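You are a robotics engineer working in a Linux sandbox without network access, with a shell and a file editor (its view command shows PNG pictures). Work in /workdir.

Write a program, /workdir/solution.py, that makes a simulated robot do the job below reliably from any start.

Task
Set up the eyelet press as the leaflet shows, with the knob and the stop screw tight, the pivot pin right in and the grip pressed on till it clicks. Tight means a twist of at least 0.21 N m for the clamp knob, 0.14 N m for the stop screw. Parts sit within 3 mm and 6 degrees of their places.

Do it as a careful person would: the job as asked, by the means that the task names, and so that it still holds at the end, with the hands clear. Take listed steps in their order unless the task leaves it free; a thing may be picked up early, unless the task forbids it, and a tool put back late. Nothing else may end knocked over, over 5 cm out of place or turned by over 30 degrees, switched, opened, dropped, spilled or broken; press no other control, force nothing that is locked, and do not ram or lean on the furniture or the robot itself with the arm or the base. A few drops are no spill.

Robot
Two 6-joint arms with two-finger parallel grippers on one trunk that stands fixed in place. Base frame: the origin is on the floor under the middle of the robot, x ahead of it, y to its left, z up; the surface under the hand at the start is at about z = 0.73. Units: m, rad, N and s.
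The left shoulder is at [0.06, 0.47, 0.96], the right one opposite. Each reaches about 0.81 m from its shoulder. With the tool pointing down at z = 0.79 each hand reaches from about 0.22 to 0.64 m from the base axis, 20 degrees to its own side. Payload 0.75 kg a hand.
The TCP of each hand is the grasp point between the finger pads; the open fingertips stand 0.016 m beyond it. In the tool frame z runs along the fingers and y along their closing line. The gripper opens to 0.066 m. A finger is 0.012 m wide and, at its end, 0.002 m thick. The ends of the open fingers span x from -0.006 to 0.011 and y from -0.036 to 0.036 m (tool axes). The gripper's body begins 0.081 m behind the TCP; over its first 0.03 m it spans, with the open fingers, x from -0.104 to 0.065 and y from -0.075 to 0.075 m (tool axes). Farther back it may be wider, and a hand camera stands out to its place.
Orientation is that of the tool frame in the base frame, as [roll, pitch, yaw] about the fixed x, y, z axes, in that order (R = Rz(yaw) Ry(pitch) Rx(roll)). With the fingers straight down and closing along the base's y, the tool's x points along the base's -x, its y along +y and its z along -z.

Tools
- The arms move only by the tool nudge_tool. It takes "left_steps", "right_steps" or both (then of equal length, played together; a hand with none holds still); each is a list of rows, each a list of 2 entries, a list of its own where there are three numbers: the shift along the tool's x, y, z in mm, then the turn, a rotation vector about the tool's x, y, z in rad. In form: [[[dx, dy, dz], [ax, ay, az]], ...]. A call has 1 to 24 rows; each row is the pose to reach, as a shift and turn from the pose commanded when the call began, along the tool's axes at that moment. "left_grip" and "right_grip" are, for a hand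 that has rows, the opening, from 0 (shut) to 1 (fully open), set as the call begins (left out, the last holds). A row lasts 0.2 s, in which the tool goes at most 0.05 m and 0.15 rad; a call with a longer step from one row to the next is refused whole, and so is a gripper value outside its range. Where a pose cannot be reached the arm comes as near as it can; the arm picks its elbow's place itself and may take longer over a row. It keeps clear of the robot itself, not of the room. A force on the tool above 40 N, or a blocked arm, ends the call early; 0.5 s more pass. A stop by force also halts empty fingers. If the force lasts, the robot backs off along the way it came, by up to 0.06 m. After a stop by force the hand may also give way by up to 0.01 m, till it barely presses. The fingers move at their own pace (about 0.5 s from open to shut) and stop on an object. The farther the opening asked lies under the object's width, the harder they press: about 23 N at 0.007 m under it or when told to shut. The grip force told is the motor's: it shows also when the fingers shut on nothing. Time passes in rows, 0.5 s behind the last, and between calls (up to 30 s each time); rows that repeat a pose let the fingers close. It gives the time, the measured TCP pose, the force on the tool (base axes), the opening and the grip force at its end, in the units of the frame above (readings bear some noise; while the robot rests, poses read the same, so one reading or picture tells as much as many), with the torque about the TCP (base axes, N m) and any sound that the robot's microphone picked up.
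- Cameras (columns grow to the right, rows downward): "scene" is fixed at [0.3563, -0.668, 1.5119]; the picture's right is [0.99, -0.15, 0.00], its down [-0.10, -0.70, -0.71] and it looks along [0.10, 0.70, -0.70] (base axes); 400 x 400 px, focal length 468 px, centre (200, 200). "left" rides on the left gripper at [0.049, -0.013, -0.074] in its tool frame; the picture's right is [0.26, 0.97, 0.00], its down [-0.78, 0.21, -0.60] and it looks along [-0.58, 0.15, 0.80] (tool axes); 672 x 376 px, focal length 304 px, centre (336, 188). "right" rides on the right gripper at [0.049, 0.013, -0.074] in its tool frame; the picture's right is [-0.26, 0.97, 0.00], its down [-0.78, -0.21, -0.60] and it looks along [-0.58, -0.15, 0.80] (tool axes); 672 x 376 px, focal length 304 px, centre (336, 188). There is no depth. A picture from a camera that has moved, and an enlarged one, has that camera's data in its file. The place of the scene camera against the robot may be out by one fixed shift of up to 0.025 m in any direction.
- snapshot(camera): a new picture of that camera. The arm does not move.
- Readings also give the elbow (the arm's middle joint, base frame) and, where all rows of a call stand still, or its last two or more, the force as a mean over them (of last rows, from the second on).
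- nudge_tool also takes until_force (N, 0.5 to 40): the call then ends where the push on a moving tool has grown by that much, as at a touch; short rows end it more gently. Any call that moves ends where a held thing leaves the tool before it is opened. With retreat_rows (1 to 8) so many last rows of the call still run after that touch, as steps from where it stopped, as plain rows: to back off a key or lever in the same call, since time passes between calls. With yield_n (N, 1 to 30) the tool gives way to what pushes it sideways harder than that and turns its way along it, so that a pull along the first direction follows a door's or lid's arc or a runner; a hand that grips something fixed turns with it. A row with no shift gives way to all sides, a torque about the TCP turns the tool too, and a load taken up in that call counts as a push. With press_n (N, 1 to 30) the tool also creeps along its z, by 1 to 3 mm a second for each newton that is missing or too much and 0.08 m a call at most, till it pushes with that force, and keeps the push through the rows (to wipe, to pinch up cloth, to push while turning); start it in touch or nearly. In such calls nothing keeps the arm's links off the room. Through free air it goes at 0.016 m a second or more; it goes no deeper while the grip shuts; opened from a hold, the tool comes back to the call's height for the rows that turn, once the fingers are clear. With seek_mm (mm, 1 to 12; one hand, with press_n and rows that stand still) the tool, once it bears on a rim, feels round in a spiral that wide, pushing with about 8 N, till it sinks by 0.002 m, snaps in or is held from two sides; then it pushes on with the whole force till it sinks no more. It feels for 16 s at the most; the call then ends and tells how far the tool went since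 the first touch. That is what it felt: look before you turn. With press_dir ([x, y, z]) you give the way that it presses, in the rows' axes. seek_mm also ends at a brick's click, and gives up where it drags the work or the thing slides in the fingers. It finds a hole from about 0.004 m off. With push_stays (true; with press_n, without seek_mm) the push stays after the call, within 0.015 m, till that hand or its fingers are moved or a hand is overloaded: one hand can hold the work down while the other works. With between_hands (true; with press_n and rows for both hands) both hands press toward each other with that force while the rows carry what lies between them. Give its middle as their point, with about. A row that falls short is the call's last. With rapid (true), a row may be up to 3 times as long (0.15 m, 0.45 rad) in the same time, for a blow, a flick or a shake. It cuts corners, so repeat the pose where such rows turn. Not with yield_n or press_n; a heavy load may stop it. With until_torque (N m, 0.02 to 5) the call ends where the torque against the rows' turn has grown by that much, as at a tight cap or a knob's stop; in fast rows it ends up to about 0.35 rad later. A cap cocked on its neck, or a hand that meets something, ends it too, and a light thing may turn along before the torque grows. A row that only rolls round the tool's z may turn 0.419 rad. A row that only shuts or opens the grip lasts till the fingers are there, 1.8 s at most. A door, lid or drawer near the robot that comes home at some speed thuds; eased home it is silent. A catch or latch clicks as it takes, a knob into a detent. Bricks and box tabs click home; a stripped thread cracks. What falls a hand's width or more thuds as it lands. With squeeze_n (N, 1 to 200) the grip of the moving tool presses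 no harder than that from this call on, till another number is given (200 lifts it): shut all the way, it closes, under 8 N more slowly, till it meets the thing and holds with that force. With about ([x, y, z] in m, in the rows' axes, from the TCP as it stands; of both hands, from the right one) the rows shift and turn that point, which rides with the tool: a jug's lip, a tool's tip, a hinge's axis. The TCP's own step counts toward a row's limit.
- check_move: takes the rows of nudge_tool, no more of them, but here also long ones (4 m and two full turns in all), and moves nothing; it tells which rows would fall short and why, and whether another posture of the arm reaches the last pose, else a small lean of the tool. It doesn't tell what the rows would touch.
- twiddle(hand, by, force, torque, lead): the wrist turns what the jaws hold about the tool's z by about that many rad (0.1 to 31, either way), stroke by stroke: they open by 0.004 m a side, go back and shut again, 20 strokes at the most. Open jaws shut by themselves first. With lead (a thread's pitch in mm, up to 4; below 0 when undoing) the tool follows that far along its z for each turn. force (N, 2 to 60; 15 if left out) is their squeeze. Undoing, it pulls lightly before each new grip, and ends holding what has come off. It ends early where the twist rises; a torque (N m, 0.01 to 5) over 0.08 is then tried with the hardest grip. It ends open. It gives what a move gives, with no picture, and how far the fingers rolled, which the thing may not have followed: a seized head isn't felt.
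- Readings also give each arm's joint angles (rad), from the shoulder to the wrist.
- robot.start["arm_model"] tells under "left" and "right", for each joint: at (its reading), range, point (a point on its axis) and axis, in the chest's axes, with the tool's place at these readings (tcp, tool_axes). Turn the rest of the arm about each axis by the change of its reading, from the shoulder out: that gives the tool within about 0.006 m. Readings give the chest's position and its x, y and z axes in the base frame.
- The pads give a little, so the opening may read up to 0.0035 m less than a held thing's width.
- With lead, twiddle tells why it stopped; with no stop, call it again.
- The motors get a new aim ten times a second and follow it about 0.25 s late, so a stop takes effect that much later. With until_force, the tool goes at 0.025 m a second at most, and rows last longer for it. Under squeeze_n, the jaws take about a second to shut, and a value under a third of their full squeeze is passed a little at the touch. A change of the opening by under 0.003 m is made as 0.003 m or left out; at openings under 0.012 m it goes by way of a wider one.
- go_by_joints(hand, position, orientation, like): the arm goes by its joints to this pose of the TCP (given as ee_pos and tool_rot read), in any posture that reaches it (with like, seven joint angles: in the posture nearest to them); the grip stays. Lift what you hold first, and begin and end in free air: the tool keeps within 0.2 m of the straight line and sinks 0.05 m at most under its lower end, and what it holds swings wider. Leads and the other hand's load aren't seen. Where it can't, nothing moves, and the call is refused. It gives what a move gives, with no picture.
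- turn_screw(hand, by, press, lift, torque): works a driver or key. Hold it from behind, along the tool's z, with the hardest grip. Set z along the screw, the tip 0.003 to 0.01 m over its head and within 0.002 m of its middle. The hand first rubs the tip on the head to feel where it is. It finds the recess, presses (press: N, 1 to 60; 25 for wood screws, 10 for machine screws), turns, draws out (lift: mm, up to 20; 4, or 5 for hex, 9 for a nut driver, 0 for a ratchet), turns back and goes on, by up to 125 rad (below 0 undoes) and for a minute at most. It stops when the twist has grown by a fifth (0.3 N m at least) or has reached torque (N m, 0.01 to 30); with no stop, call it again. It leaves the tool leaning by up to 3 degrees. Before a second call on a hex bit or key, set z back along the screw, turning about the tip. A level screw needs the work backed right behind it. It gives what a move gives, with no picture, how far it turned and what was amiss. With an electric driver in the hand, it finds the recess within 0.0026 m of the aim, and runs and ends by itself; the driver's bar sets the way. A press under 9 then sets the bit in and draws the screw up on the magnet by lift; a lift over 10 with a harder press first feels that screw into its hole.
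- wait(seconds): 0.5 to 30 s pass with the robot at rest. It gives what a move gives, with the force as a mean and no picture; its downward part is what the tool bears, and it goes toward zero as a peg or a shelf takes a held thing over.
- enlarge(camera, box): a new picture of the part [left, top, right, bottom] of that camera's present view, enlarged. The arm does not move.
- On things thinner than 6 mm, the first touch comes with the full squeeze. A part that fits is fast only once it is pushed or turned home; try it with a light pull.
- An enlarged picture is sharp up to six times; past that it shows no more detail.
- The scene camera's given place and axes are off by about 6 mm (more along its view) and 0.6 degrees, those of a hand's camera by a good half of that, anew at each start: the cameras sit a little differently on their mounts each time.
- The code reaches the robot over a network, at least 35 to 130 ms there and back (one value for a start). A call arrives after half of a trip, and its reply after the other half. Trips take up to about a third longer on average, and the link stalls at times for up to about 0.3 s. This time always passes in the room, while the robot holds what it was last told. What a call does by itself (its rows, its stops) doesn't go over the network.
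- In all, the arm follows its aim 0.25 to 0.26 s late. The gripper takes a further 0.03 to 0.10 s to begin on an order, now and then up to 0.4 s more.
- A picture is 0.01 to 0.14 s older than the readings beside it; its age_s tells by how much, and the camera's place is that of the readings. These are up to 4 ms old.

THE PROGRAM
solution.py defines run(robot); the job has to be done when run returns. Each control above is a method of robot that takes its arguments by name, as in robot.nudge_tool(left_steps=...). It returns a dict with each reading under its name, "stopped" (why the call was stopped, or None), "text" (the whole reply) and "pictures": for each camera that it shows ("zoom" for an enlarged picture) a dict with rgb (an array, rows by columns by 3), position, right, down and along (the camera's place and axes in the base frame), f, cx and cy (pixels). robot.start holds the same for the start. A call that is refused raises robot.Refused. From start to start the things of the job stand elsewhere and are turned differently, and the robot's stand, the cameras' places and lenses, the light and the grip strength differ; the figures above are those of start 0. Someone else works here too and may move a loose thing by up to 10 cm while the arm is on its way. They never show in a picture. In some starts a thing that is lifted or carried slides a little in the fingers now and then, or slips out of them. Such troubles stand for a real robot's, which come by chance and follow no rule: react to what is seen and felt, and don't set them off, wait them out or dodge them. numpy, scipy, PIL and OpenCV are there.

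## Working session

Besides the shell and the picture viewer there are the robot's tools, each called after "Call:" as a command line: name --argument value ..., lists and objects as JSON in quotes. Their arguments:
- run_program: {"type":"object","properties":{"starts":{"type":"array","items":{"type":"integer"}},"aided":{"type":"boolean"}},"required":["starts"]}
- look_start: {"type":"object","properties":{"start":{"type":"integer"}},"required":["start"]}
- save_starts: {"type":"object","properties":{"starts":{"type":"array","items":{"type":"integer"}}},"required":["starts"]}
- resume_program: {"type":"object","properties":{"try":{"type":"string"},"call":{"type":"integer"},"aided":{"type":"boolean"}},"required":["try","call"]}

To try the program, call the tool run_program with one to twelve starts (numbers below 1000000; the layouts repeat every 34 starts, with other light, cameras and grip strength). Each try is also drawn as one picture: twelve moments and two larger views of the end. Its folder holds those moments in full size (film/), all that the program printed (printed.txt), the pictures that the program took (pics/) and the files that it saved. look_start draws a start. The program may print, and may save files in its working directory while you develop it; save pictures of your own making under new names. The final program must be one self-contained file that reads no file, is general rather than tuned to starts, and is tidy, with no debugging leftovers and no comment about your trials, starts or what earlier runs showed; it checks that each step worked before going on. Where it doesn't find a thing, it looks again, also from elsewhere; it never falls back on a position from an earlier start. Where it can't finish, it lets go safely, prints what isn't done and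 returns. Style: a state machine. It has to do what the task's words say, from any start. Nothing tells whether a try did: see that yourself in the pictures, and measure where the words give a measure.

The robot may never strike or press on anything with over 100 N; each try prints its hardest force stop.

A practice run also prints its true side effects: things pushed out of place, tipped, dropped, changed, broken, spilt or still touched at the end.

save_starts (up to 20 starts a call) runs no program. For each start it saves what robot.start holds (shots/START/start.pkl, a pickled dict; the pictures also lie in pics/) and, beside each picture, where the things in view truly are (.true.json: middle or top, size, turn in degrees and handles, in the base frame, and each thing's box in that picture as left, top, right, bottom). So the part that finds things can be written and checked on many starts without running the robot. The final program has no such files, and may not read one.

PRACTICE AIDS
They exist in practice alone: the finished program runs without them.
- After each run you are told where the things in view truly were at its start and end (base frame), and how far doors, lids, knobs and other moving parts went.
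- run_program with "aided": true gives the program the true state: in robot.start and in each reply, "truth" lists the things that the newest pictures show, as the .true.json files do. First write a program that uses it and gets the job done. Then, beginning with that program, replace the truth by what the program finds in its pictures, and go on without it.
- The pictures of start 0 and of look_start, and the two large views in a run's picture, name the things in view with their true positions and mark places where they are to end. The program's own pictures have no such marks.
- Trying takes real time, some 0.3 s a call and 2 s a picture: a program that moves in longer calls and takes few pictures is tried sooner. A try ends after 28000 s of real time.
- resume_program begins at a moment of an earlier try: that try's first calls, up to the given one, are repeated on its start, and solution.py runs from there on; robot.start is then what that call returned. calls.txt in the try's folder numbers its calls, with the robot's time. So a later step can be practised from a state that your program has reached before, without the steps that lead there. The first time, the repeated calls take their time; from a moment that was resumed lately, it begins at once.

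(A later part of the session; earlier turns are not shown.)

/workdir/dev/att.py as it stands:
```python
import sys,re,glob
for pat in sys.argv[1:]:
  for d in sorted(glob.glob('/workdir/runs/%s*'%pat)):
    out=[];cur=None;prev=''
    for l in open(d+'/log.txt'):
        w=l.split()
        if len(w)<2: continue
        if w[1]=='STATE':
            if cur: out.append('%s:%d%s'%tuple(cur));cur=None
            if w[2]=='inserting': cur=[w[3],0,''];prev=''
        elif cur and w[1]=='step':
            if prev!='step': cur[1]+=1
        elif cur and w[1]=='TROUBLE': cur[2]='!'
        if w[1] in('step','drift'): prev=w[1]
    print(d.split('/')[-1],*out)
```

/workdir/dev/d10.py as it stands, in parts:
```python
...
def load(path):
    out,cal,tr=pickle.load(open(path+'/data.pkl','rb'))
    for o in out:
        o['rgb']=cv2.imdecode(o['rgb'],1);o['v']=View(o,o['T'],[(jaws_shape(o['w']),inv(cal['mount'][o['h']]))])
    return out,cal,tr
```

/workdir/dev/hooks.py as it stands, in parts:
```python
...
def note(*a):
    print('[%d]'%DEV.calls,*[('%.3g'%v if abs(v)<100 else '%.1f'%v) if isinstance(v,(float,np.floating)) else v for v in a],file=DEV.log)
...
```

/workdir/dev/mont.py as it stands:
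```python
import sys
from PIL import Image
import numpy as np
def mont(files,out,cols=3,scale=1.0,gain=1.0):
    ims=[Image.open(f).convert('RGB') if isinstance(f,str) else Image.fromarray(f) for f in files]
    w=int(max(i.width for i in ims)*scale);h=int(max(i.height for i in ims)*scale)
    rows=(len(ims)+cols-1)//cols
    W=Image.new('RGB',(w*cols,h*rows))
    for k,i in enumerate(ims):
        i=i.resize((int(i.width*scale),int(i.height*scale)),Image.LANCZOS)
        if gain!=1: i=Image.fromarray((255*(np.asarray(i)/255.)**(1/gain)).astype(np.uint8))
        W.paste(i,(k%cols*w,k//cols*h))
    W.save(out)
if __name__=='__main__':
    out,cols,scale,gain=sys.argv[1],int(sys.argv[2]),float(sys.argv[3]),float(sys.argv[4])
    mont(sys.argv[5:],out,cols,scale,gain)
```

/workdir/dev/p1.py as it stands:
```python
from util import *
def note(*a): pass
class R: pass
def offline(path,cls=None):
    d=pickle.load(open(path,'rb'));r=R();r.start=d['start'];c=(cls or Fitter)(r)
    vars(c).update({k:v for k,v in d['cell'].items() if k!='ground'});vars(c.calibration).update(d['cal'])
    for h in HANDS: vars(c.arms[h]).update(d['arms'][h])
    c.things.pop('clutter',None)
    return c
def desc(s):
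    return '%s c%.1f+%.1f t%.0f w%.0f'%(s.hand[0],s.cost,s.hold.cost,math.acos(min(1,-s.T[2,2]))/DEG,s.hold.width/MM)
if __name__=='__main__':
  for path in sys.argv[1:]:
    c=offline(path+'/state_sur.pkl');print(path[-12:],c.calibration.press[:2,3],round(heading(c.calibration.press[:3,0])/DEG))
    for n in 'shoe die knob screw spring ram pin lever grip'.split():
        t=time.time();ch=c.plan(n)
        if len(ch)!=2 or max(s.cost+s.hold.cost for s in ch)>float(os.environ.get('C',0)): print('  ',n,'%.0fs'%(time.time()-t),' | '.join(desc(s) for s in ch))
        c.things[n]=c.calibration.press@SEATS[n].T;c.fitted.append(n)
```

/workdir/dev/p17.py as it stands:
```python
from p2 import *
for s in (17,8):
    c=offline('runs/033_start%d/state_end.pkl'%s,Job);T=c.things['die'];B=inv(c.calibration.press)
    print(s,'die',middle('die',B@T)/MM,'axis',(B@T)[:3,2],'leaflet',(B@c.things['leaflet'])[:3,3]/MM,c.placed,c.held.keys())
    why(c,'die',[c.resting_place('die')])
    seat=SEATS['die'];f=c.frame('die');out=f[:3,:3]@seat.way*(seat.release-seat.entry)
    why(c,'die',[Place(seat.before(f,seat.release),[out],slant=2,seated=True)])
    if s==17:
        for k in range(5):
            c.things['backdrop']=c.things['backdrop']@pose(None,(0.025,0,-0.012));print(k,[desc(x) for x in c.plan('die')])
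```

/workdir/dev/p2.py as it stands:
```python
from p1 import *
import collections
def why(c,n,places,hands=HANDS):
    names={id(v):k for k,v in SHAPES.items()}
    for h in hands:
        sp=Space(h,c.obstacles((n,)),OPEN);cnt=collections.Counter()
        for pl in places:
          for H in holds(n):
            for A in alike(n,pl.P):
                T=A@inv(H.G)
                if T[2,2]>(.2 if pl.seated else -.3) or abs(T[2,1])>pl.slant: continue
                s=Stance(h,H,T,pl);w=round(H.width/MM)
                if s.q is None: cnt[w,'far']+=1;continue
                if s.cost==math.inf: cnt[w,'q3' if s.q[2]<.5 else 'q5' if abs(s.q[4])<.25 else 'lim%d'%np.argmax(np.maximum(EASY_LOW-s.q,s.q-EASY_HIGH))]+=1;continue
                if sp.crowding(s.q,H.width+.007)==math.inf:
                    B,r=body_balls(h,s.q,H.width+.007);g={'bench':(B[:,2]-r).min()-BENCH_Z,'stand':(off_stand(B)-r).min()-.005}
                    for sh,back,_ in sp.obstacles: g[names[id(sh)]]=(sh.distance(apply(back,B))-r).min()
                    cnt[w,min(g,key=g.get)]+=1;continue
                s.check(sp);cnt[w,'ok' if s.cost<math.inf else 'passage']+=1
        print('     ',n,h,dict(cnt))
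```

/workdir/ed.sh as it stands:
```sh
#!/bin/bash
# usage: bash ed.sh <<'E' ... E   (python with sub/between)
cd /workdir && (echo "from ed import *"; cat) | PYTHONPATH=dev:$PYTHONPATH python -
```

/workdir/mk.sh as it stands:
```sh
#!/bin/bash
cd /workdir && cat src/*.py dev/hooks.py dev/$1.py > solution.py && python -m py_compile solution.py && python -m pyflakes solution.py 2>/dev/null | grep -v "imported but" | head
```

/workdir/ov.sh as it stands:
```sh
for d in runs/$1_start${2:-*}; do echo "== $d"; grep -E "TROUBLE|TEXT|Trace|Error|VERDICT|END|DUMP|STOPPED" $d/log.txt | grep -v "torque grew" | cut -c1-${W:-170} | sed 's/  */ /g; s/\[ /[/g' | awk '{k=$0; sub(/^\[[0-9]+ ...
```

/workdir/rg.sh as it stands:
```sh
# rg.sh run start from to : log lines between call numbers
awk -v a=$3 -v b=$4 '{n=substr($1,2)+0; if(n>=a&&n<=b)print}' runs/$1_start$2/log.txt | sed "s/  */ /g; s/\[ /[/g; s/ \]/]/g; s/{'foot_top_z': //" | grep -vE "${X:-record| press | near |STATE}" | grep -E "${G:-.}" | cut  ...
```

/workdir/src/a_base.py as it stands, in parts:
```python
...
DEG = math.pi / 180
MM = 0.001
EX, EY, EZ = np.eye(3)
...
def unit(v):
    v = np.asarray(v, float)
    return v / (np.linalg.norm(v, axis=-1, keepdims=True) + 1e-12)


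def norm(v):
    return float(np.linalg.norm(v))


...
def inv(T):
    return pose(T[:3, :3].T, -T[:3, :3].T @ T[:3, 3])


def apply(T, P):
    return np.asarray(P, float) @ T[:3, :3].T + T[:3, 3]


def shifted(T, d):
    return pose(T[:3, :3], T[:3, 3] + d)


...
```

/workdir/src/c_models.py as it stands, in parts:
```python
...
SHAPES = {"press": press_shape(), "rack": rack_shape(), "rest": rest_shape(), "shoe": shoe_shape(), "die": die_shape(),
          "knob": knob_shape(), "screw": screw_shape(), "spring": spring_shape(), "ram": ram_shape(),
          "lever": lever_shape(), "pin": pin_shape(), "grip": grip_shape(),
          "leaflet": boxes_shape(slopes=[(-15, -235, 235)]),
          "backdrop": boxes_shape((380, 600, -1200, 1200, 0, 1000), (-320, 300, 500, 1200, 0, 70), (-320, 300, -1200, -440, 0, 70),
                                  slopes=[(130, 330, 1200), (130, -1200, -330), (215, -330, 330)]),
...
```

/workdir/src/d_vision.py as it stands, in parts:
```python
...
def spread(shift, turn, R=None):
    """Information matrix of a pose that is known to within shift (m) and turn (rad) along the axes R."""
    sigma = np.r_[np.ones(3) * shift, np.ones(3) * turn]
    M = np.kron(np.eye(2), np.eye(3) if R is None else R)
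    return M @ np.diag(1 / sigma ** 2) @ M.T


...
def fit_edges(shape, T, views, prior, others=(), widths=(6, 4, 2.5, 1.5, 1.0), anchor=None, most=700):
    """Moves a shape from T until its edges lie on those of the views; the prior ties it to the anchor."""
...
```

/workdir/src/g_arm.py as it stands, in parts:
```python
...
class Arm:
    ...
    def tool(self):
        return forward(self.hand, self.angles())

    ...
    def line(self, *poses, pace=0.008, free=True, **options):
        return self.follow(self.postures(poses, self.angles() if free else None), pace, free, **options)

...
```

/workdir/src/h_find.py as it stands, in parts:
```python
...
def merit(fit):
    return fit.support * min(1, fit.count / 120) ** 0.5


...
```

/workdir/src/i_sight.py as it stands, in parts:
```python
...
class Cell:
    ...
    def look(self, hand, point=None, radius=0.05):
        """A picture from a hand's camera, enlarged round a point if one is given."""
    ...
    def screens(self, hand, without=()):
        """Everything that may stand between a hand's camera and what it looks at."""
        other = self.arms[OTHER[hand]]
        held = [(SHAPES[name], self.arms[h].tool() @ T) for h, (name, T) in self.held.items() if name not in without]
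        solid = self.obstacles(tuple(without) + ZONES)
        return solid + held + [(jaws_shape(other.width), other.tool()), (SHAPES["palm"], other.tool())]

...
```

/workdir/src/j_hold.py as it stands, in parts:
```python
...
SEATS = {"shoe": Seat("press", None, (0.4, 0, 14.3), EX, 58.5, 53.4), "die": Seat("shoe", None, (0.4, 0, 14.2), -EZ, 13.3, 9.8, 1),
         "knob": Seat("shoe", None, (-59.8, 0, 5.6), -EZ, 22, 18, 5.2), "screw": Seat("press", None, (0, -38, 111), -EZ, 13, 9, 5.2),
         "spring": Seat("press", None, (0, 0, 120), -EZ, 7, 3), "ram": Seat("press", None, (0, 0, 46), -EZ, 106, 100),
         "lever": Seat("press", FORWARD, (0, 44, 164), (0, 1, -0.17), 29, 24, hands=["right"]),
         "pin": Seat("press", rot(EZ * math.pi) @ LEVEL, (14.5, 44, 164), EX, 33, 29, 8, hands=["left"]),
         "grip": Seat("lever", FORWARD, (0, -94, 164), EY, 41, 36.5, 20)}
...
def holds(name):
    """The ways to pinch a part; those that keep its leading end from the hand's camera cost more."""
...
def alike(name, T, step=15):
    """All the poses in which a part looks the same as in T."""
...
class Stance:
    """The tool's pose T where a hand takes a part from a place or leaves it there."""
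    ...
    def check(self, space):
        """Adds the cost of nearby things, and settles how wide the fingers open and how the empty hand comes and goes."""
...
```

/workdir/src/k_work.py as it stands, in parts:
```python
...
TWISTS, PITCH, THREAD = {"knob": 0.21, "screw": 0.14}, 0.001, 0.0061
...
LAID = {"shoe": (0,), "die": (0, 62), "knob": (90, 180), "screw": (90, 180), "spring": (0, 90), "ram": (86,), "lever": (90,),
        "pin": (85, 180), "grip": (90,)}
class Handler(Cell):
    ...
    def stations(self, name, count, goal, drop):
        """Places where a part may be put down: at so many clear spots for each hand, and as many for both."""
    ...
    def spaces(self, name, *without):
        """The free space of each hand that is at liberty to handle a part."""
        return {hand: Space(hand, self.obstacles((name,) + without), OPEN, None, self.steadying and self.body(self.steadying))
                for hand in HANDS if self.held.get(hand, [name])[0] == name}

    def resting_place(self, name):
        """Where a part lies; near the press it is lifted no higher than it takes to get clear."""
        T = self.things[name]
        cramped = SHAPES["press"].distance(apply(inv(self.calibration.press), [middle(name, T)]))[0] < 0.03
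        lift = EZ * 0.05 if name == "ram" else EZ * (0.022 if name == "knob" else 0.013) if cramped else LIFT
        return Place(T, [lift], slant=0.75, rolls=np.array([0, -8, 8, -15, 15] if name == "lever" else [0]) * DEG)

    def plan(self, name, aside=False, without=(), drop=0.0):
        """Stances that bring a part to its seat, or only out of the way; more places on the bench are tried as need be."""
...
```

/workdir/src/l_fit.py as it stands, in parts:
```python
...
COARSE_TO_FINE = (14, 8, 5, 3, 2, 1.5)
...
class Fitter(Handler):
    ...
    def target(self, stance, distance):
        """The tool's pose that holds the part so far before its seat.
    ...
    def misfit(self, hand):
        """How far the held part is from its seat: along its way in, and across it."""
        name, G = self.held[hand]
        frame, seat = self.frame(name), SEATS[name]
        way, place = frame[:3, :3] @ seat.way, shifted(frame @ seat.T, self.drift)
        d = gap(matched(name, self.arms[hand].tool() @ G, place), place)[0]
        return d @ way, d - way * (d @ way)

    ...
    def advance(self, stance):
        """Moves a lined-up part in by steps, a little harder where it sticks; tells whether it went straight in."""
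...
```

```bash
cd /workdir && bash ed.sh <<'E'
sub('l_','''    def catch(self, stance):''','''    def centre_shoe(self, stance):
        """Draws the shoe's hole over the thread by the knob that hangs in it; a knob that jumps into line knocks the die out."""
        hand, press, thread = stance.hand, self.calibration.press, SEATS["knob"].T[:3, 3]
        T, prior = self.target(stance, SEATS["knob"].release - 0.002), spread((0.003, 0.001, 0.0002), (0.002, 0.002, 0.02), press[:3, :3])
        for _ in range(12):
            views = [self.look(hand, apply(press, (-0.04, 0, 0.02)), 0.055)]
            foot = fit_edges(SHAPES["press"], press, views, spread(0.002, 0.005), self.screens(hand, ["press"]), COARSE_TO_FINE[1:]).T
            starts = [foot @ SEATS["shoe"].T, foot @ inv(press) @ self.things["shoe"]]
            shoe = max((fit_edges(SHAPES["shoe"], S, views, prior, self.screens(hand, ["shoe"]), COARSE_TO_FINE[1:], starts[0])
                        for S in starts), key=merit)
            self.things["shoe"] = press @ inv(foot) @ shoe.T
            off = (apply(shoe.T, (-0.06, 0, 0)) - apply(foot, thread)) * (1, 1, 0)
            note("centre", merit(shoe), off @ press[:3, :3] / MM, self.misfit(hand)[0] / MM)
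            if norm(off) < 0.00045 or merit(shoe) < 0.4:
                break
            T = shifted(T, -unit(off) * min(norm(off) + 0.0001, 0.0012))
            self.arms[hand].line(T, free=False)
        return stance

    def catch(self, stance):''')
sub('l_','''for force in (0,) if name in ("spring", "lever") else (0, 4):''','''for force in {"spring": (0,), "lever": (0,), "knob": (0, 1.5)}.get(name, (0, 4)):''')
sub('l_','''            if self.advance(stance) and (after := self.catch(stance) if name in TWISTS else stance):''','''            if self.advance(stance) and (after := finish(stance)):''')
sub('l_','''        seat, watched = SEATS[name], None
''','''        seat, watched = SEATS[name], None
        finish = {"knob": self.centre_shoe, "screw": self.catch}.get(name, lambda same: same)
''')
sub('j_','(-59.8, 0, 5.6), -EZ, 22, 18, 5.2)','(-59.85, 0, 5.6), -EZ, 22, 18, 14)')
sub('k_','turn=8 * DEG * (name in TWISTS)','turn=8 * DEG * (name == "screw")')
E
./mk.sh t10; grep -n "^def fit_edges" -A3 src/d_vision.py; sed -i 's/for s in (17,8):/for s in (8,):/; s/033_start/035_start/' dev/p17.py; python dev/p17.py | cut -c1-330;  bash rg.sh 035 17 312 321 | tail -12; bash rg.sh 035 8 118 142 | grep -E "PLAN|MOVED|STOP" | head -8
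```

```text
195:def fit_edges(shape, T, views, prior, others=(), widths=(6, 4, 2.5, 1.5, 1.0), anchor=None, most=700):
196-    """Moves a shape from T until its edges lie on those of the views; the prior ties it to the anchor."""
197-    anchor = T if anchor is None else anchor
198-    result = Fit(T)
8 die [-86.34 126.05  11.71] axis [ 0.38 -0.1  -0.92] leaflet [201.81  20.03  -0.15] {'shoe'} dict_keys([])
      die left {(22, 'bench'): 996, (22, 'lim5'): 171, (22, 'ok'): 100, (22, 'q5'): 43, (22, 'lim3'): 48, (22, 'press'): 172, (22, 'stand'): 24, (22, 'lim1'): 88, (22, 'far'): 228, (22, 'q3'): 31, (22, 'ram'): 5, (22, 'rack'): 25, (22, 'passage'): 1}
      die right {(22, 'far'): 1568, (22, 'q3'): 42, (22, 'lim1'): 138, (22, 'bench'): 151, (22, 'q5'): 12, (22, 'lim5'): 20, (22, 'lim3'): 1}
      die left {(22, 'far'): 2111, (22, 'q3'): 63, (22, 'lim1'): 201, (22, 'lim3'): 36, (22, 'bench'): 142, (22, 'press'): 594, (22, 'q5'): 24, (22, 'shoe'): 41, (22, 'lim5'): 90, (22, 'passage'): 4, (22, 'ok'): 6}
      die right {(22, 'far'): 2406, (22, 'q3'): 38, (22, 'lim1'): 282, (22, 'lim3'): 18, (22, 'bench'): 117, (22, 'shoe'): 115, (22, 'q5'): 35, (22, 'press'): 219, (22, 'lim5'): 59, (22, 'passage'): 10, (22, 'ok'): 13}
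[312] step 3.2 0 6.5 [-0.12 -0.2 0.]
[314] step 4.3 0 6.44 [-0.26 0. 0.]
[315] step 10 0 6.56 [-0.35 0.05 0.]
[316] inspect screw 0.769 232 [-0.02 0.15 0.55] [0.01 0.96 -0.22] 20.4
[317] step 6.44 0 6.54 [-0.62 -0.34 0.]
[319] TROUBLE the left arm cannot follow a line 
[126] PLAN die r c4.5+0.0 t55
[127] STOPPED nudge_tool stopped in row 6 (right hand): the held thing left the tool; the commanded pose is now the measured one
[141] PLAN die 
```

```bash
cd /workdir && grep -n -A8 "^def die_shape" src/c_models.py | cut -c1-220; ls -d runs/*_start6/state_sur.pkl; cat > dev/p18.py <<'E'
from p2 import *
c=offline('runs/035_start8/state_end.pkl',Job)
d=pickle.load(open('runs/035_start8/state_end.pkl','rb'));print(d['extra']['eyelet die']['tilt'])
def lean(H): return round(math.atan2(H.G[0,2],-H.G[2,2])/DEG)
print(collections.Counter((round(H.width/MM)) for H in holds('die')),sorted({lean(H) for H in holds('die')}))
def oks(pl,h='left'):
    sp=c.spaces('die')[h];o=collections.Counter()
    for H in holds('die'):
        for A in alike('die',pl.P):
            T=A@inv(H.G)
            if T[2,2]>-.3 or abs(T[2,1])>pl.slant: continue
            s=Stance(h,H,T,pl)
            if s.cost<math.inf: s.check(sp)
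            if s.cost<math.inf: o[lean(H)]+=1
    return o
print('pick',sorted(oks(c.resting_place('die')).items()))
o=collections.Counter()
for pl in c.stations('die',1,False,0)[:13]:
    if pl.P[2,2]<.9: o+=oks(pl)
print('62',sorted(o.items()))
E
python dev/p18.py | cut -c1-400
```

```text
106:def die_shape():
107-    stem, r, neck, top = V(6.14), 11.0, V(9.32), V(20.82)
108-    return turned_shape([(stem - 1, 0), (stem, 1), (stem, neck)], [(r, neck), (r, V(18.61)), (V(9.01), top)],
109-                        [(V(4.46), top), (V(3.17), V(23.17))]).done()
110-
111-
112-def knob_shape():
113-    stem, boss, r, collar, chin, top = V(2.70), V(6.73), 14.0, V(17.91), V(26.00), 39.0
114-    s = turned_shape([(stem - 0.7, 0), (stem, 0.7), (stem, collar)], [(boss, collar), (boss, chin)])
runs/012_start6/state_sur.pkl
runs/013_start6/state_sur.pkl
runs/029_start6/state_sur.pkl
157
Counter({22: 222}) [-170, -160, -150, -140, -130, -120, -110, -100, -90, -80, -70, -60, -55, -50, -40, -30, -20, -10, 0, 10, 20, 30, 40, 50, 55, 60, 70, 80, 90, 100, 110, 120, 130, 140, 150, 160, 170]
pick [(-170, 19), (-160, 16), (-150, 4), (-140, 1), (140, 7), (150, 16), (160, 18), (170, 19)]
62 [(-120, 15), (-110, 41), (-100, 48), (-90, 45), (-80, 55), (-70, 55), (-60, 66), (-55, 55), (-50, 55), (-40, 35), (-30, 35), (-20, 20), (10, 29), (20, 45), (30, 45), (40, 45), (50, 55), (55, 55), (60, 66), (70, 55), (80, 55), (90, 35), (100, 39), (110, 11)]
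```

```bash
cd /workdir && bash ed.sh <<'E'
sub('k_','''for tilt in LAID[name]
''','''for tilt in LAID[name] + (100,) * (name == "die" and count > 1)
''')
sub('i_','''            if left > 0.004:
                arm.line(shifted(arm.tool(), unit(shift) * left), pace=0.01, free=False)
''','''            for length in np.arange(left, 0.004, -0.01):
                with contextlib.suppress(Trouble):
                    arm.line(shifted(arm.tool(), unit(shift) * length), pace=0.01, free=False)
                    return
''')
sub('i_','"""Goes what is left of the straight way out of a tight spot, with the fingers open unless they carry a part."""','"""Goes out of a tight spot in a straight line, as far as the arm can, with the fingers open unless they carry a part."""')
sub('a_','import collections\n','import collections\nimport contextlib\n')
E
./mk.sh t10; cat > dev/p18.py <<'E'
from p2 import *
c=offline('runs/035_start8/state_end.pkl',Job);t=time.time();print([desc(s) for s in c.plan('die')],time.time()-t)
c=offline('runs/029_start6/state_sur.pkl',Job);c.placed={'shoe'};c.things['shoe']=c.calibration.press@SEATS['shoe'].T;t=time.time();print([desc(s) for s in c.plan('die')],time.time()-t)
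E
python dev/p18.py
```

```text
['l c1.5+7.0 t10 w22', 'l c1.5+7.0 t50 w22', 'l c2.2+1.9 t50 w22', 'l c4.8+1.9 t50 w22'] 12.586216926574707
['l c5.0+5.8 t31 w22', 'l c1.3+5.8 t30 w22', 'r c1.9+2.1 t40 w22', 'r c4.8+2.1 t60 w22'] 13.742609739303589
```

Call:
run_program --starts '[2,8,6,4]' --aided true

```text
start 2: the program ran to its end; ended at 2251 s after 891 calls; force stops 0; side effects: none; picture: runs/037_start2/film.png
truly, at the start (base frame, m): die shoe middle [0.395, 0.303, 0.735], turned 63.0 degrees; eyelet die middle [0.383, -0.019, 0.742], turned -58.0 degrees; return spring middle [0.363, 0.175, 0.743], turned -22.0 degrees; press ram middle [0.552, 0.246, 0.797], turned -79.0 degrees; press lever middle [0.532, -0.195, 0.762], turned 171.0 degrees; pivot pin middle [0.441, -0.177, 0.755], turned -64.0 degrees; clamp knob middle [0.624, 0.227, 0.744], turned 103.0 degrees; stop screw middle [0.509, 0.218, 0.753], turned -23.0 degrees; lever grip middle [0.49, -0.27, 0.759], turned -65.0 degrees; tooling rack middle [0.496, 0.207, 0.752], turned -79.0 degrees; lever rest middle [0.497, -0.216, 0.742], turned -64.0 degrees; rewind button middle [0.425, 0.488, 0.747], turned -79.0 degrees
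truly, at the end (base frame, m): die shoe middle [0.552, -0.042, 0.749], turned -79.0 degrees; eyelet die middle [0.585, -0.036, 0.756], turned -144.0 degrees; return spring middle [0.585, -0.036, 0.863], turned -17.0 degrees; press ram middle [0.585, -0.036, 0.831], turned -69.0 degrees; press lever middle [0.342, -0.015, 0.736], turned 180.0 degrees; pivot pin middle [0.334, 0.146, 0.737], turned -148.0 degrees; clamp knob middle [0.526, -0.047, 0.755], turned 107.0 degrees; stop screw middle [0.592, -0.073, 0.858], turned -101.0 degrees; lever grip middle [0.49, -0.27, 0.759], turned -65.0 degrees; rewind button middle [0.425, 0.488, 0.747], turned -79.0 degrees; spring drum middle [0.472, 0.552, 0.746], turned -79.0 degrees; small parts board middle [0.45, 0.519, 0.741], turned -79.0 degrees; brake ring middle [0.482, 0.5, 0.751], turned -79.0 degrees; lower tape shell middle [0.337, 0.775, 0.74], turned -99.0 degrees
Not fitted, or not confirmed: lever, pin, grip

start 8: the program ran to its end; ended at 1659 s after 596 calls; force stops 0; side effects: ep stop on the floor; picture: runs/037_start8/film.png
truly, at the start (base frame, m): die shoe middle [0.341, -0.14, 0.735], turned 31.0 degrees; eyelet die middle [0.367, 0.142, 0.742], turned -7.0 degrees; return spring middle [0.271, 0.296, 0.743], turned -27.0 degrees; press ram middle [0.492, 0.338, 0.797], turned -90.0 degrees; press lever middle [0.62, -0.186, 0.762], turned 150.0 degrees; pivot pin middle [0.542, -0.138, 0.755], turned -85.0 degrees; clamp knob middle [0.466, 0.166, 0.744], turned 113.0 degrees; stop screw middle [0.417, 0.395, 0.746], turned 93.0 degrees; lever grip middle [0.555, -0.242, 0.759], turned -85.0 degrees; tooling rack middle [0.43, 0.31, 0.752], turned -90.0 degrees
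truly, at the end (base frame, m): die shoe middle [0.456, 0.017, 0.749], turned -83.0 degrees; eyelet die middle [0.489, 0.021, 0.756], turned -45.0 degrees; press ram middle [0.492, 0.338, 0.797], turned -90.0 degrees; press lever middle [0.62, -0.186, 0.762], turned 150.0 degrees; pivot pin middle [0.542, -0.138, 0.755], turned -85.0 degrees; clamp knob middle [0.429, 0.014, 0.755], turned 161.0 degrees; lever grip middle [0.555, -0.242, 0.759], turned -85.0 degrees; board cover middle [0.515, -0.56, 0.743], turned 7.0 degrees
Not fitted, or not confirmed: screw, spring, ram, lever, pin, grip

start 6: the program ran to its end; ended at 686 s after 273 calls; force stops 0; side effects: none; picture: runs/037_start6/film.png
truly, at the start (base frame, m): die shoe middle [0.403, -0.024, 0.735], turned 147.0 degrees; eyelet die middle [0.435, -0.024, 0.742], turned -4.0 degrees; return spring middle [0.39, 0.187, 0.755], turned -123.0 degrees; press ram middle [0.479, 0.265, 0.797], turned -82.0 degrees; press lever middle [0.578, -0.32, 0.762], turned 125.0 degrees; pivot pin middle [0.528, -0.242, 0.755], turned -110.0 degrees; clamp knob middle [0.631, 0.183, 0.744], turned -84.0 degrees; stop screw middle [0.579, 0.05, 0.741], turned 91.0 degrees; lever grip middle [0.495, -0.342, 0.759], turned -111.0 degrees; tooling rack middle [0.422, 0.229, 0.752], turned -82.0 degrees; lever rest middle [0.539, -0.31, 0.742], turned -110.0 degrees
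truly, at the end (base frame, m): die shoe middle [0.485, -0.075, 0.749], turned -94.0 degrees; eyelet die middle [0.518, -0.077, 0.756], turned -133.0 degrees; return spring middle [0.39, 0.187, 0.755], turned -123.0 degrees; press ram middle [0.479, 0.265, 0.797], turned -82.0 degrees; press lever middle [0.578, -0.32, 0.762], turned 125.0 degrees; pivot pin middle [0.528, -0.242, 0.755], turned -110.0 degrees; clamp knob middle [0.689, 0.129, 0.744], turned 121.0 degrees; stop screw middle [0.579, 0.05, 0.741], turned 91.0 degrees; lever grip middle [0.495, -0.342, 0.759], turned -111.0 degrees; board cover middle [0.433, -0.653, 0.743], turned -4.0 degrees
Not fitted, or not confirmed: knob, screw, spring, ram, lever, pin, grip

start 4: the program ran to its end; ended at 2559 s after 943 calls; force stops 0; side effects: none; picture: runs/037_start4/film.png
truly, at the start (base frame, m): die shoe middle [0.389, 0.113, 0.735], turned 68.0 degrees; eyelet die middle [0.439, 0.098, 0.752], turned -125.0 degrees; return spring middle [0.323, 0.257, 0.74], turned 151.0 degrees; press ram middle [0.493, 0.346, 0.797], turned -95.0 degrees; press lever middle [0.483, -0.192, 0.762], turned 136.0 degrees; pivot pin middle [0.42, -0.126, 0.755], turned -99.0 degrees; clamp knob middle [0.532, 0.163, 0.744], turned 72.0 degrees; stop screw middle [0.369, 0.244, 0.738], turned -5.0 degrees; lever grip middle [0.406, -0.23, 0.759], turned -100.0 degrees; lever rest middle [0.443, -0.19, 0.742], turned -99.0 degrees; tooling rack middle [0.428, 0.323, 0.752], turned -95.0 degrees
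truly, at the end (base frame, m): die shoe middle [0.479, 0.03, 0.749], turned -98.0 degrees; eyelet die middle [0.512, 0.025, 0.756], turned -4.0 degrees; return spring middle [0.513, 0.025, 0.863], turned -73.0 degrees; press ram middle [0.512, 0.025, 0.831], turned 31.0 degrees; press lever middle [0.422, -0.034, 0.738], turned 147.0 degrees; pivot pin middle [0.509, 0.07, 0.894], turned -97.0 degrees; clamp knob middle [0.453, 0.033, 0.755], turned 174.0 degrees; stop screw middle [0.507, -0.012, 0.858], turned 94.0 degrees; lever grip middle [0.518, -0.05, 0.749], turned -155.0 degrees; board cover middle [0.39, -0.543, 0.743], turned -8.0 degrees
Not fitted, or not confirmed: lever, grip
```

```bash
cd /workdir && W=130 bash ov.sh 037 | grep -v "DUMP\|arm was stopped"; python dev/att.py 037 | cut -c1-200; grep -h "centre" runs/037_*/log.txt | sed 's/  */ /g' | cut -c1-60 | head -30
```

```text
== runs/037_start2
[840] TROUBLE the lever lies otherwise than was thought 
[878] TROUBLE there is no way to handle the pin 
   (x11)
[891] VERDICT shoe [2 -3 -1] die [2 -4 -1] knob [3 -3 -1] screw [3 -4 0] spring [3 -4 -1] ram [3 -4 -1] lever [-232 103 -1
[891] END t 2251.1 {'shoe': 0.5, 'die': 0.25, 'knob': 0.5, 'screw': 0.5, 'spring': 0.25, 'ram': 0.5, 'lever': 15.0}
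== runs/037_start4
[584] TROUBLE the lever lies otherwise than was thought 
   (x3)
[648] TEXT ['heard: thud']
   (x2)
[714] TROUBLE the grip is not in its seat 
[758] TROUBLE there is no way to handle the grip 
   (x13)
[943] VERDICT shoe [2 6 -1] die [2 5 0] knob [3 5 -1] screw [3 6 0] spring [4 5 -1] ram [3 5 -1] lever [-78 -26 -157] pi
[943] END t 2538.0 {'shoe': 0.5, 'die': 0.25, 'knob': 0.5, 'screw': 0.25, 'spring': 0.25, 'ram': 0.25, 'lever': 4.5, 'grip': 14.25
== runs/037_start6
[220] TROUBLE the knob is not where it was 
[233] TROUBLE there is no way to handle the knob 
   (x13)
[273] VERDICT shoe [-4 1 -1] die [-4 2 -1] knob [211 220 -12] screw [48 171 -117] spring [-151 256 -109] ram [-68 340 -35] l
[273] END t 685.5 {'shoe': 0.5, 'die': 0.5, 'knob': 14.25}
== runs/037_start8
[364] STOPPED nudge_tool stopped in row 10 (left hand): the held thing left the tool; the commanded pose is now the measured one
[364] TEXT ['heard: thud']
[365] TEXT ['heard: thud, thud']
[395] TROUBLE the screw was not found 
[410] TROUBLE the screw is not in its seat 
[457] TROUBLE the screw was not found 
[472] TROUBLE the screw is not in its seat 
[520] TROUBLE the screw was not found 
[537] TROUBLE the screw is not in its seat 
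[594] TROUBLE the screw was not found 
[596] VERDICT shoe [-7 -1 -1] die [-7 -2 -1] knob [-7 -1 -1] screw [443 1206 -848] spring [-187 299 -121] ram [37 312 -35] leve
[596] END t 1658.7 {'shoe': 0.25, 'die': 0.25, 'knob': 0.5, 'screw': 16.5}
037_start2 shoe:1 die:4 knob:1 screw:1 spring:1 ram:1
037_start4 shoe:1 die:1 knob:1 screw:1 spring:1 ram:1 lever:2 pin:1 grip:1
037_start6 shoe:1 die:1
037_start8 shoe:1 die:1 knob:1 screw:0!
[292] centre 0.808 [0.14 0.17 0. ] 13.4
[214] centre 0.736 [0.58 0.27 0. ] 13.1
[216] centre 0.729 [ 0.87 -0.51 0. ] 13.8
[218] centre 0.754 [ 0.52 -0.17 0. ] 13.7
[220] centre 0.706 [ 0.52 -0.15 0. ] 13.7
[222] centre 0.75 [0.03 0.47 0. ] 13.7
[224] centre 0.732 [-0.11 -0.07 0. ] 16.4
[197] centre 0.749 [ 0.24 -0.63 0. ] 15.9
[199] centre 0.723 [ 0.21 -0.27 0. ] 12.6
```

```bash
cd /workdir && X="record| press | near |STATE|try|drift" bash rg.sh 037 4 565 700 | cut -c1-120 | head -90
```

```text
[565] MOVED pin by [1.99 -6.79 -3.] tilt 85 81 since 564
[567] PLAN pin l c1.0+0.9 t2 | l c0.3+0.9 t31
[576] at part [-1. 0.73 -0.24]
[577] gripped pin 16.6 31.8
[579] inspect pin 0.623 260 [-0.65 -0.23 0.6] [0.1 0.45 0.57] 16.6
[579] PLAN lever r c0.4+0.2 t30 | r c0.3+0.2 t30
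[584] TROUBLE the lever lies otherwise than was thought 
[585] PLAN lever r c0.9+1.5 t33 | r c0.1+1.5 t30
[587] TROUBLE the lever lies otherwise than was thought 
[588] PLAN lever r c2.3+1.1 t29 | r c0.1+1.1 t30
[592] TROUBLE the lever lies otherwise than was thought 
[594] PLAN lever r c1.3+1.2 t37 | r c0.2+1.2 t40
[600] at part [0.41 0.69 -0.21]
[601] gripped lever 12 31.8
[603] inspect lever 0.744 233 [0.15 -0.46 -1.08] [0.4 -1.29 0.48] 12
[603] PLAN lever r c0.2+0.0 t39
[607] inspect lever 0.784 233 [-0.03 -0.03 -0.1] [-0.06 -0.31 -0.08] 12
[609] inspect lever 0.844 230 [0.68 -0.04 -0.37] [0.11 0.37 0.14] 12
[613] step 19.5 0 21.3 [0.31 0.44 2.61]
[614] step 12.3 0 14.5 [0.85 0.4 2.34]
[615] step 5.17 0 7.34 [0.08 0.42 2.47]
[616] step -2 0 0.0353 [0.28 0.45 2.63]
[618] inspect lever 0.833 233 [0.31 -0.02 -0.27] [0.01 -0.1 0.01] 12
[625] step 19.5 0 19.7 [0.55 -0.27 -1.61]
[626] step 12.3 0 13.3 [-0.16 -0.26 -1.54]
[627] step 5.17 0 6.28 [0.4 -0.33 -1.93]
[628] step -2 0 1.36 [0.8 -0.24 -1.44]
[629] PLAN pin l c0.3+0.0 t32
[632] inspect pin 0.731 278 [0.39 0.1 -0.64] [-0.08 -0.11 -0.44] 16.6
[634] inspect pin 0.725 282 [0.11 -0.04 -0.19] [-0. 0.12 -0.] 16.6
[635] step 24.5 0 24.4 [-0. 0.05 0.24]
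[636] step 18.3 0 19.8 [-0. -0.26 0.03]
[637] step 12.2 0 12 [-0. -0.17 -0.02]
[638] step 6 0 5.93 [-0. 0. 0.22]
[639] step 0 4 -0.0958 [0. 0.02 0.2]
[645] seated pin 0.703 316 [-0.25 -0.18 -0.16] [-0.15 -1.07 0.16] 0.529
[645] TRUE pin [-6.48 49.53 163.62] yaw -97 tilt 91 
[647] MOVED lever by [-5.79 -8.92 -76.] tilt 91 163 since 646
[648] MOVED lever by [-76.93 1.05 -80.] tilt 163 90 since 647
[648] TEXT ['heard: thud']
[653] seated lever 0.338 741 [0.14 -0.02 0.16] [-0.84 0.12 0.71] 0.841
[659] seated lever 0.25 653 [0.02 -0.01 0.03] [-1.88 0.27 1.91] 0.827
[665] seated lever 0.149 715 [0.01 -0. 0.] [-0.08 0.01 0.38] 0.806
[665] TRUE lever [-77.83 -65.86 7.6] yaw 147.0 tilt 90 
[665] PLAN grip r c0.5+0.1 t0 | r c0.1+0.1 t15
[672] at part [-0.87 0.48 -0.65]
[673] gripped grip 19.6 32.3
[675] inspect grip 0.664 323 [0.33 0.2 -5.06] [0.01 6.86 0.68] 19.6
[675] PLAN grip r c0.1+0.0 t16
[678] inspect grip 0.671 321 [0.34 0.14 -0.23] [-0. 0.11 -0.] 19.6
[680] inspect grip 0.713 226 [0.26 -0. 0.03] [-0.02 -0.82 -0.22] 19.6
[688] step 32 0 32.9 [-0.83 -0.01 -0.38]
[689] step 25 0 25.8 [-0.96 -0.01 -0.13]
[690] step 18 0 18.1 [-0.42 -0. 0.07]
[691] step 0 4 -8.7 [-8.01 -0.03 3.25]
[692] step 0 8 -11.7 [-7.84 -0.03 3.07]
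[693] step 0 11 -12.4 [-6.19 -0.04 1.68]
[694] step 0 14 -13.2 [-5.64 -0.05 0.19]
[696] MOVED grip by [26.41 41.18 -145.] tilt 93 75 since 695
[696] TEXT ['heard: thud']
```

```bash
cd /workdir && G="record|try|near|drift|MOVED" X=zzz bash rg.sh 037 4 579 628 | cut -c1-130 | head -30; ls runs/037_start4/dbg | grep -E "^0(58|59|60|63)" | tr '\n' ' '; rm -f pics/m*.png; cd runs/037_start4/dbg; python ../../../dev/mont.py ../../../pics/m1.png 2 1.0 1.0 $(ls | grep -E "^058.*sharp_lever" | head -1) $(ls | grep -E "^059.*sharp_lever" | tail -1) $(ls | grep -E "^0607.*held_lever") $(ls | grep -E "^0609.*near_lever")
```

```text
[584] record lever 0.882 [479.28 -185.46 752.46] [-0.16 -0.99 -0.05] -4.37
[587] record lever 0.915 [480.9 -176.99 751.44] [-0.16 -0.99 0.02] -3.39
[590] record lever 0.899 [481.37 -173.52 752.58] [-0.17 -0.99 0.04] -0.946
[592] record lever 0.801 [481.77 -171.73 753.94] [-0.17 -0.98 0.05] -2.67
[596] record lever 0.856 [481.71 -170.37 753.77] [-0.17 -0.98 0.05] -2.04
[598] record lever 0.708 [480.55 -173.11 759.18] [-0.17 -0.98 0.05] -5.54
[609] near right press 0.784 107 [0. 0.39 0.11] [0.26 0.88 0.5]
[609] near right lever 0.808 248 [-0.02 -0.35 0.03] [0.25 0.61 0.32]
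[609] drift [0.02 0.37 0.17] off [1.92 -0.05 -0.31]
[618] near right press 0.778 103 [0.21 0.47 0.13] [0.28 0.86 0.51]
[618] near right lever 0.802 254 [-0.02 -0.3 0.03] [0.25 0.59 0.33]
[618] drift [0.27 0.56 1.72] off [0.37 0.64 3.77]
[621] near left press 0.7 336 [0.32 -0.25 -0.22] [0.45 0.47 0.45]
[621] near left lever 0.565 393 [-0.54 0.36 2.28] [0.89 1.02 0.78]
[621] drift [-0.54 1.24 -0.31] off [1.18 0.96 5.63]
0584_114_sharp_lever.jpg 0587_115_sharp_lever.jpg 0590_116_sharp_lever.jpg 0592_117_sharp_lever.jpg 0596_118_sharp_lever.jpg 0598_119_sharp_lever.jpg 0603_120_held_lever.jpg 0607_121_held_lever.jpg 0609_122_held_lever.jpg 0609_123_near_press.jpg 0609_124_near_lever.jpg 0632_130_held_pin.jpg 0634_131_held_pin.jpg 0634_132_near_press.jpg 0634_133_near_pin.jpg 
```

View /workdir/pics/m1.png

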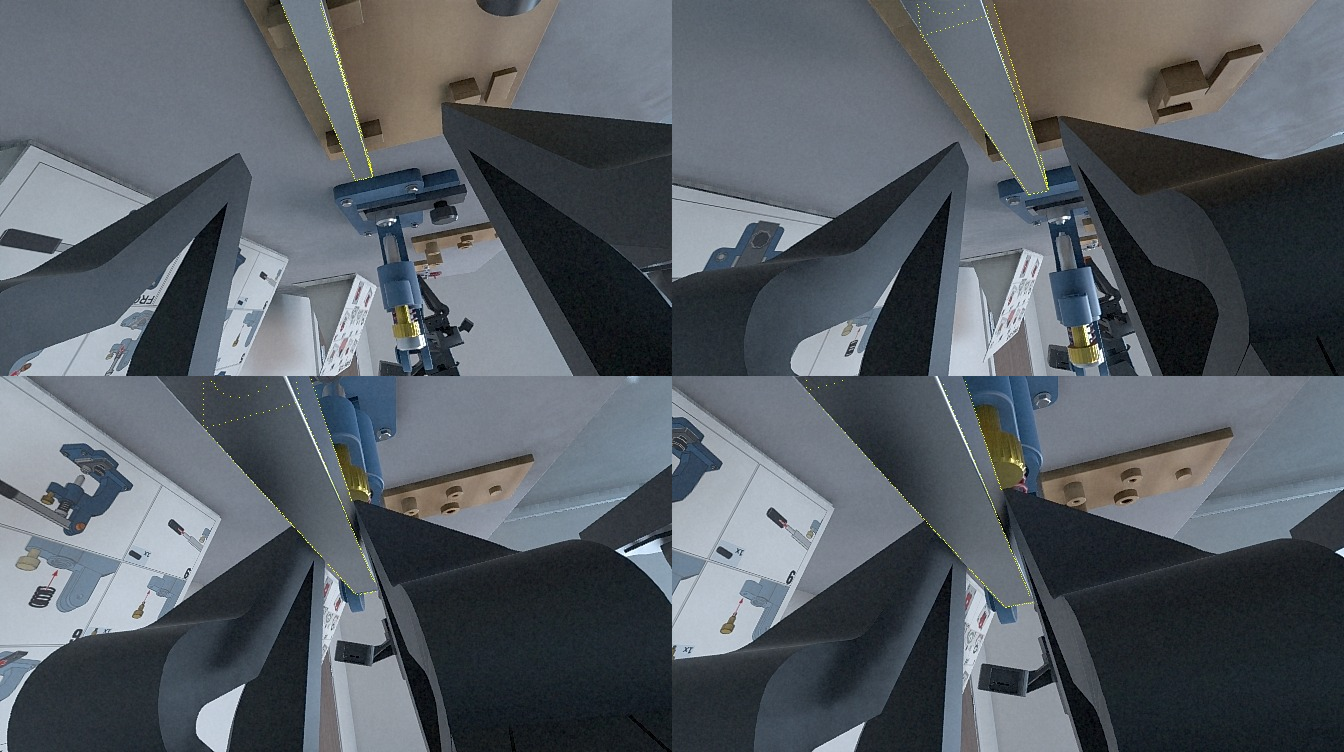

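```bash
cd /workdir && sed -n 150,228p src/d_vision.py; grep -n -A10 "^def looseness" src/h_find.py; grep -n -A3 "^STOWED\|^SPINS\|^def merit" src/*.py | cut -d- -f2- | cut -c1-200; grep -n -A14 "^def lever_shape" src/c_models.py | cut -c1-200
```

```text
        stack, (w, h) = self.response(blur), self.size
        total = np.zeros((2 * reach + 1, 2 * reach + 1), np.float32)
        for k, (u, v) in zip(compass(n), np.rint(uv).astype(int) - reach):
            u0, v0, u1, v1 = max(u, 0), max(v, 0), min(u + 2 * reach + 1, w), min(v + 2 * reach + 1, h)
            total[v0 - v:v1 - v, u0 - u:u1 - u] += stack[k, v0:v1, u0:u1]
        v, u = np.unravel_index(total.argmax(), total.shape)
        return float(total[v, u]) / len(index), np.array([u, v], float) - reach, len(index)


def spread(shift, turn, R=None):
    """Information matrix of a pose that is known to within shift (m) and turn (rad) along the axes R."""
    sigma = np.r_[np.ones(3) * shift, np.ones(3) * turn]
    M = np.kron(np.eye(2), np.eye(3) if R is None else R)
    return M @ np.diag(1 / sigma ** 2) @ M.T


def levered(T, point):
    """The matrix that turns a small motion of T into that of a point which rides with it."""
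    M = np.eye(6)
    M[:3, 3:] = np.cross(np.eye(3), point - T[:3, 3]).T
    return M


def pinned(info, T, point):
    """Knowledge of a pose about a point, restated about T's origin."""
    return levered(T, point).T @ info @ levered(T, point)


def nudged(T, x):
    return pose(rot(x[3:]) @ T[:3, :3], T[:3, 3] + x[:3])


class Fit:
    """A fitted pose T, its information matrix, the share of edges found (support) and their number."""

    def __init__(self, T, info=None, support=0.0, count=0, matches=()):
        self.T, self.support, self.count, self.matches = T, support, count, matches
        self.info = np.zeros((6, 6)) if info is None else info

    def doubt(self, point, turn):
        """Covariance of a point of the thing, if its turn was known beforehand to within so much."""
        M = levered(self.T, point)[:3]
        return M @ np.linalg.inv(self.info + spread(0.1, turn)) @ M.T


def fit_edges(shape, T, views, prior, others=(), widths=(6, 4, 2.5, 1.5, 1.0), anchor=None, most=700):
    """Moves a shape from T until its edges lie on those of the views; the prior ties it to the anchor."""
    anchor = T if anchor is None else anchor
    result = Fit(T)
    for width in widths:
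        found = []
        for view in views:
            index = view.samples(shape, T, others, most)
            if len(index) >= 6:
                uv, n, _ = view.normals(apply(T, shape.P[index]), shape.D[index] @ T[:3, :3].T)
                found.append((view, index, uv, n) + view.peaks(uv, n, int(2.5 * width + 1.5)))
        count = sum(len(f[1]) for f in found)
        if count < 12:
            return Fit(T)
        for _ in range(4):
            H, b, agree, matches = np.zeros((6, 6)), np.zeros(6), 0.0, []
            for view, index, uv0, n, place, strength in found:
                P = apply(T, shape.P[index])
                uv, z = view.project(P)
                off = place - ((uv - uv0) * n).sum(1)[:, None]
                weight = strength * np.exp(-0.5 * (off / width) ** 2)
                rows, best = np.arange(len(P)), weight.argmax(1)
                off, weight = off[rows, best], weight[rows, best]
                g = (np.c_[n * view.f, -((uv - view.centre) * n).sum(1)] / z[:, None]) @ view.T[:3, :3].T
                J = np.c_[g, np.cross(P - T[:3, 3], g)]
                H += J.T @ (J * weight[:, None])
                b += J.T @ (off * weight)
                agree += weight.sum()
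                matches.append((view, index, off, weight, J))
            trust = 1 / (width ** 2 * max(1.0, count / 80))
            step = np.linalg.solve(H * trust + prior, b * trust + prior @ np.concatenate(gap(T, anchor)))
            T = nudged(T, step)
        result = Fit(T, H * trust, agree / count, count, matches)
    return result
103:def looseness(name, T, shift, height, tilt):
104-    """What is known of a resting thing's pose; its heading is freer than its tilt, and coils and flutes may lie any way."""
105-    cover = np.linalg.inv(spread((shift, shift, height), (tilt, tilt, max(tilt, 0.12))))
106-    spin = np.r_[0, 0, 0, T[:3, 2]] * (0.6 if name in SPINS else 0)
107-    return np.linalg.inv(cover + np.outer(spin, spin))
108-
109-
110-def floor_under(point, others):
111-    """The height of the bench, or of the flat top that lies on it, under a point."""
112-    tops = {SHAPES[name]: top for name, top in TOPS.items()}
113-    return BENCH_Z + max([0] + [tops[shape] for shape, T in others
src/h_find.py:11:SPINS = {"spring": (0, 90, 180, 270), "knob": (0, 15, 30)}
12-TOPS = {"rack": 0.012, "rest": 0.012, "shoe": 0.01, "press": 0.014}
13-LEVEL = np.array([[0, 0, 1.0], [0, -1, 0], [1, 0, 0]])
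0.028, 0.0625, 0.012))), "lever": ("rest", pose(LEVEL, (-0.088, 0.04, 0.032))),
15-          "pin": ("rest", pose(rot(-EZ * 90 * DEG) @ LEVEL, (-0.06, -0.01, 0.025))),
16-          "grip": ("rest", pose(LEVEL, (0.013, -0.03, 0.029)))}
17-# The least and most brightness, redness and yellowness of each thing.
-
src/h_find.py:99:def merit(fit):
100-    return fit.support * min(1, fit.count / 120) ** 0.5
101-
102-
163:def lever_shape():
164-    """Origin in the eye; z runs to the tang, y along the eye, x up."""
165-    s = Shape(0.8)
166-    h, w, shoulder, tang, end = V(7.64), V(6.05), V(138.18), V(4.72), V(174.63)
167-    s.prism([(shoulder, -h), (shoulder, h)] + arc(0, 0, h, 90, 270, 12), -w, w, ALONG_Y)
168-    profile = [(tang, shoulder), (tang, V(172.45)), (V(2.11), end)]
169-    s.lathe([(tang + 1, shoulder)] + profile + [(0, end)], n=24)
170-    s.rod(profile)
171-    eye = V(4.68)
172-    for side in (1, -1):
173-        s.hole(eye, w, pose(rot(EX * side * 90 * DEG)))
174-    return s.done()
175-
176-
177-def shoe_shape():
```

```bash
cd /workdir && G="PLAN|record (lever|pin)|MOVED|TROUBLE|gripped" X=zzz bash rg.sh 037 2 790 879 | cut -c1-140 | head -32; cat > dev/p18.py <<'E'
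from p2 import *
c=offline('runs/037_start2/state_end.pkl',Job);B=inv(c.calibration.press)
for n in ('pin','lever'): print(n,c.things.get(n,np.eye(4))[:3,3],c.things.get(n,np.eye(4))[:3,2],c.things.get(n,np.eye(4))[:3,0])
print(c.held.keys())
print([desc(s) for s in c.plan('lever')]);print([desc(s) for s in c.plan('pin')]);c.booked={};print([desc(s) for s in c.plan('pin')]);print([desc(s) for s in c.plan('lever')])
why(c,'pin',[c.resting_place('pin')])
E
python dev/p18.py | cut -c1-250
```

```text
[797] record lever 0.884 [339.49 -10.48 736.34] [-0. -1. -0.] 1.3
[797] PLAN lever r c2.1+3.8 t2 | r c6.6+3.8 t90
[799] record lever 0.896 [339.42 -10.67 736.64] [-0. -1. -0.] 0.57
[801] record lever 0.888 [339.62 -10.81 736.81] [-0. -1. 0.] 0.362
[808] gripped lever 15.7 31
[810] PLAN lever r c1.2+0.0 t1 | r c2.8+3.8 t10 | r c5.7+3.8 t90
[818] record lever 0.88 [339.34 -12.91 737.02] [0.01 -1. 0.01] 3.54
[818] PLAN lever r c2.0+3.8 t11 | r c5.7+3.8 t90
[820] record lever 0.902 [339.12 -11.72 736.63] [0.01 -1. 0.] 0.19
[822] record lever 0.897 [339.33 -12. 736.79] [0.01 -1. 0.] 0.333
[825] gripped lever 15.7 31
[827] PLAN lever r c2.7+0.0 t9 | r c4.0+1.9 t0 | r c7.3+1.9 t90
[835] record lever 0.903 [338.16 -12.44 741.6] [0.01 -1. 0.06] -2.02
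[835] PLAN lever r c1.6+3.8 t47 | r c3.6+3.8 t90
[838] record lever 0.7 [339.63 -12.8 740.11] [0.01 -1. 0.05] 1.15
[840] record lever 0.545 [340.24 -16.41 735.53] [0. -1. 0.05] 4.75
[840] TROUBLE the lever lies otherwise than was thought 
[842] PLAN lever r c2.0+4.8 t3 | r c6.6+4.8 t90
[845] record lever 0.895 [338.97 -11.55 736.14] [0.01 -1. 0.] -1.93
[847] record lever 0.889 [339.08 -12.48 736.29] [0.01 -1. -0.] 0.254
[850] gripped lever 15.4 31.2
[852] PLAN lever r c2.4+0.0 t2 | r c4.0+1.9 t0 | r c7.3+1.9 t90
[860] record lever 0.887 [338.94 -12.3 736.46] [-0. -1. 0.] 2.88
[860] PLAN lever r c3.4+1.9 t0 | r c7.3+1.9 t90
[862] record lever 0.89 [338.76 -11.2 737.55] [-0. -1. -0.03] -3.04
[864] record lever 0.882 [338.84 -10.88 737.27] [-0. -1. -0.02] -2.09
[867] gripped lever 15.4 30.8
[869] PLAN lever r c5.5+0.0 t4 | r c3.8+2.4 t20 | r c7.0+2.4 t90
[878] record lever 0.887 [338.1 -11.88 740.06] [0.01 1. 0.04] -3.13
[878] PLAN pin 
[878] TROUBLE there is no way to handle the pin 
pin [0.34 0.13 0.73] [-0.52  0.84  0.16] [ 0.09 -0.13  0.99]
lever [ 0.34 -0.1   0.74] [0.01 1.   0.04] [ 1.   -0.01 -0.  ]
dict_keys([])
['r c0.9+2.3 t13 w15', 'r c5.7+2.3 t90 w15']
['l c1.1+1.0 t9 w18', 'l c0.5+1.0 t45 w18']
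['l c0.8+0.9 t1 w18', 'l c0.3+0.9 t46 w18']
['r c0.9+2.3 t13 w15', 'r c6.2+2.3 t90 w15']
      pin left {(18, 'far'): 33, (18, 'lim1'): 75, (18, 'q3'): 8, (18, 'bench'): 436, (18, 'ok'): 27, (18, 'stand'): 68, (18, 'q5'): 15, (18, 'lim3'): 52, (18, 'lim5'): 73, (18, 'passage'): 2, (18, 'rack'): 3}
      pin right {(18, 'lim1'): 42, (18, 'far'): 637, (18, 'bench'): 64, (18, 'q3'): 11, (18, 'q5'): 8, (18, 'lim5'): 20, (18, 'stand'): 6, (18, 'lever'): 4}
```

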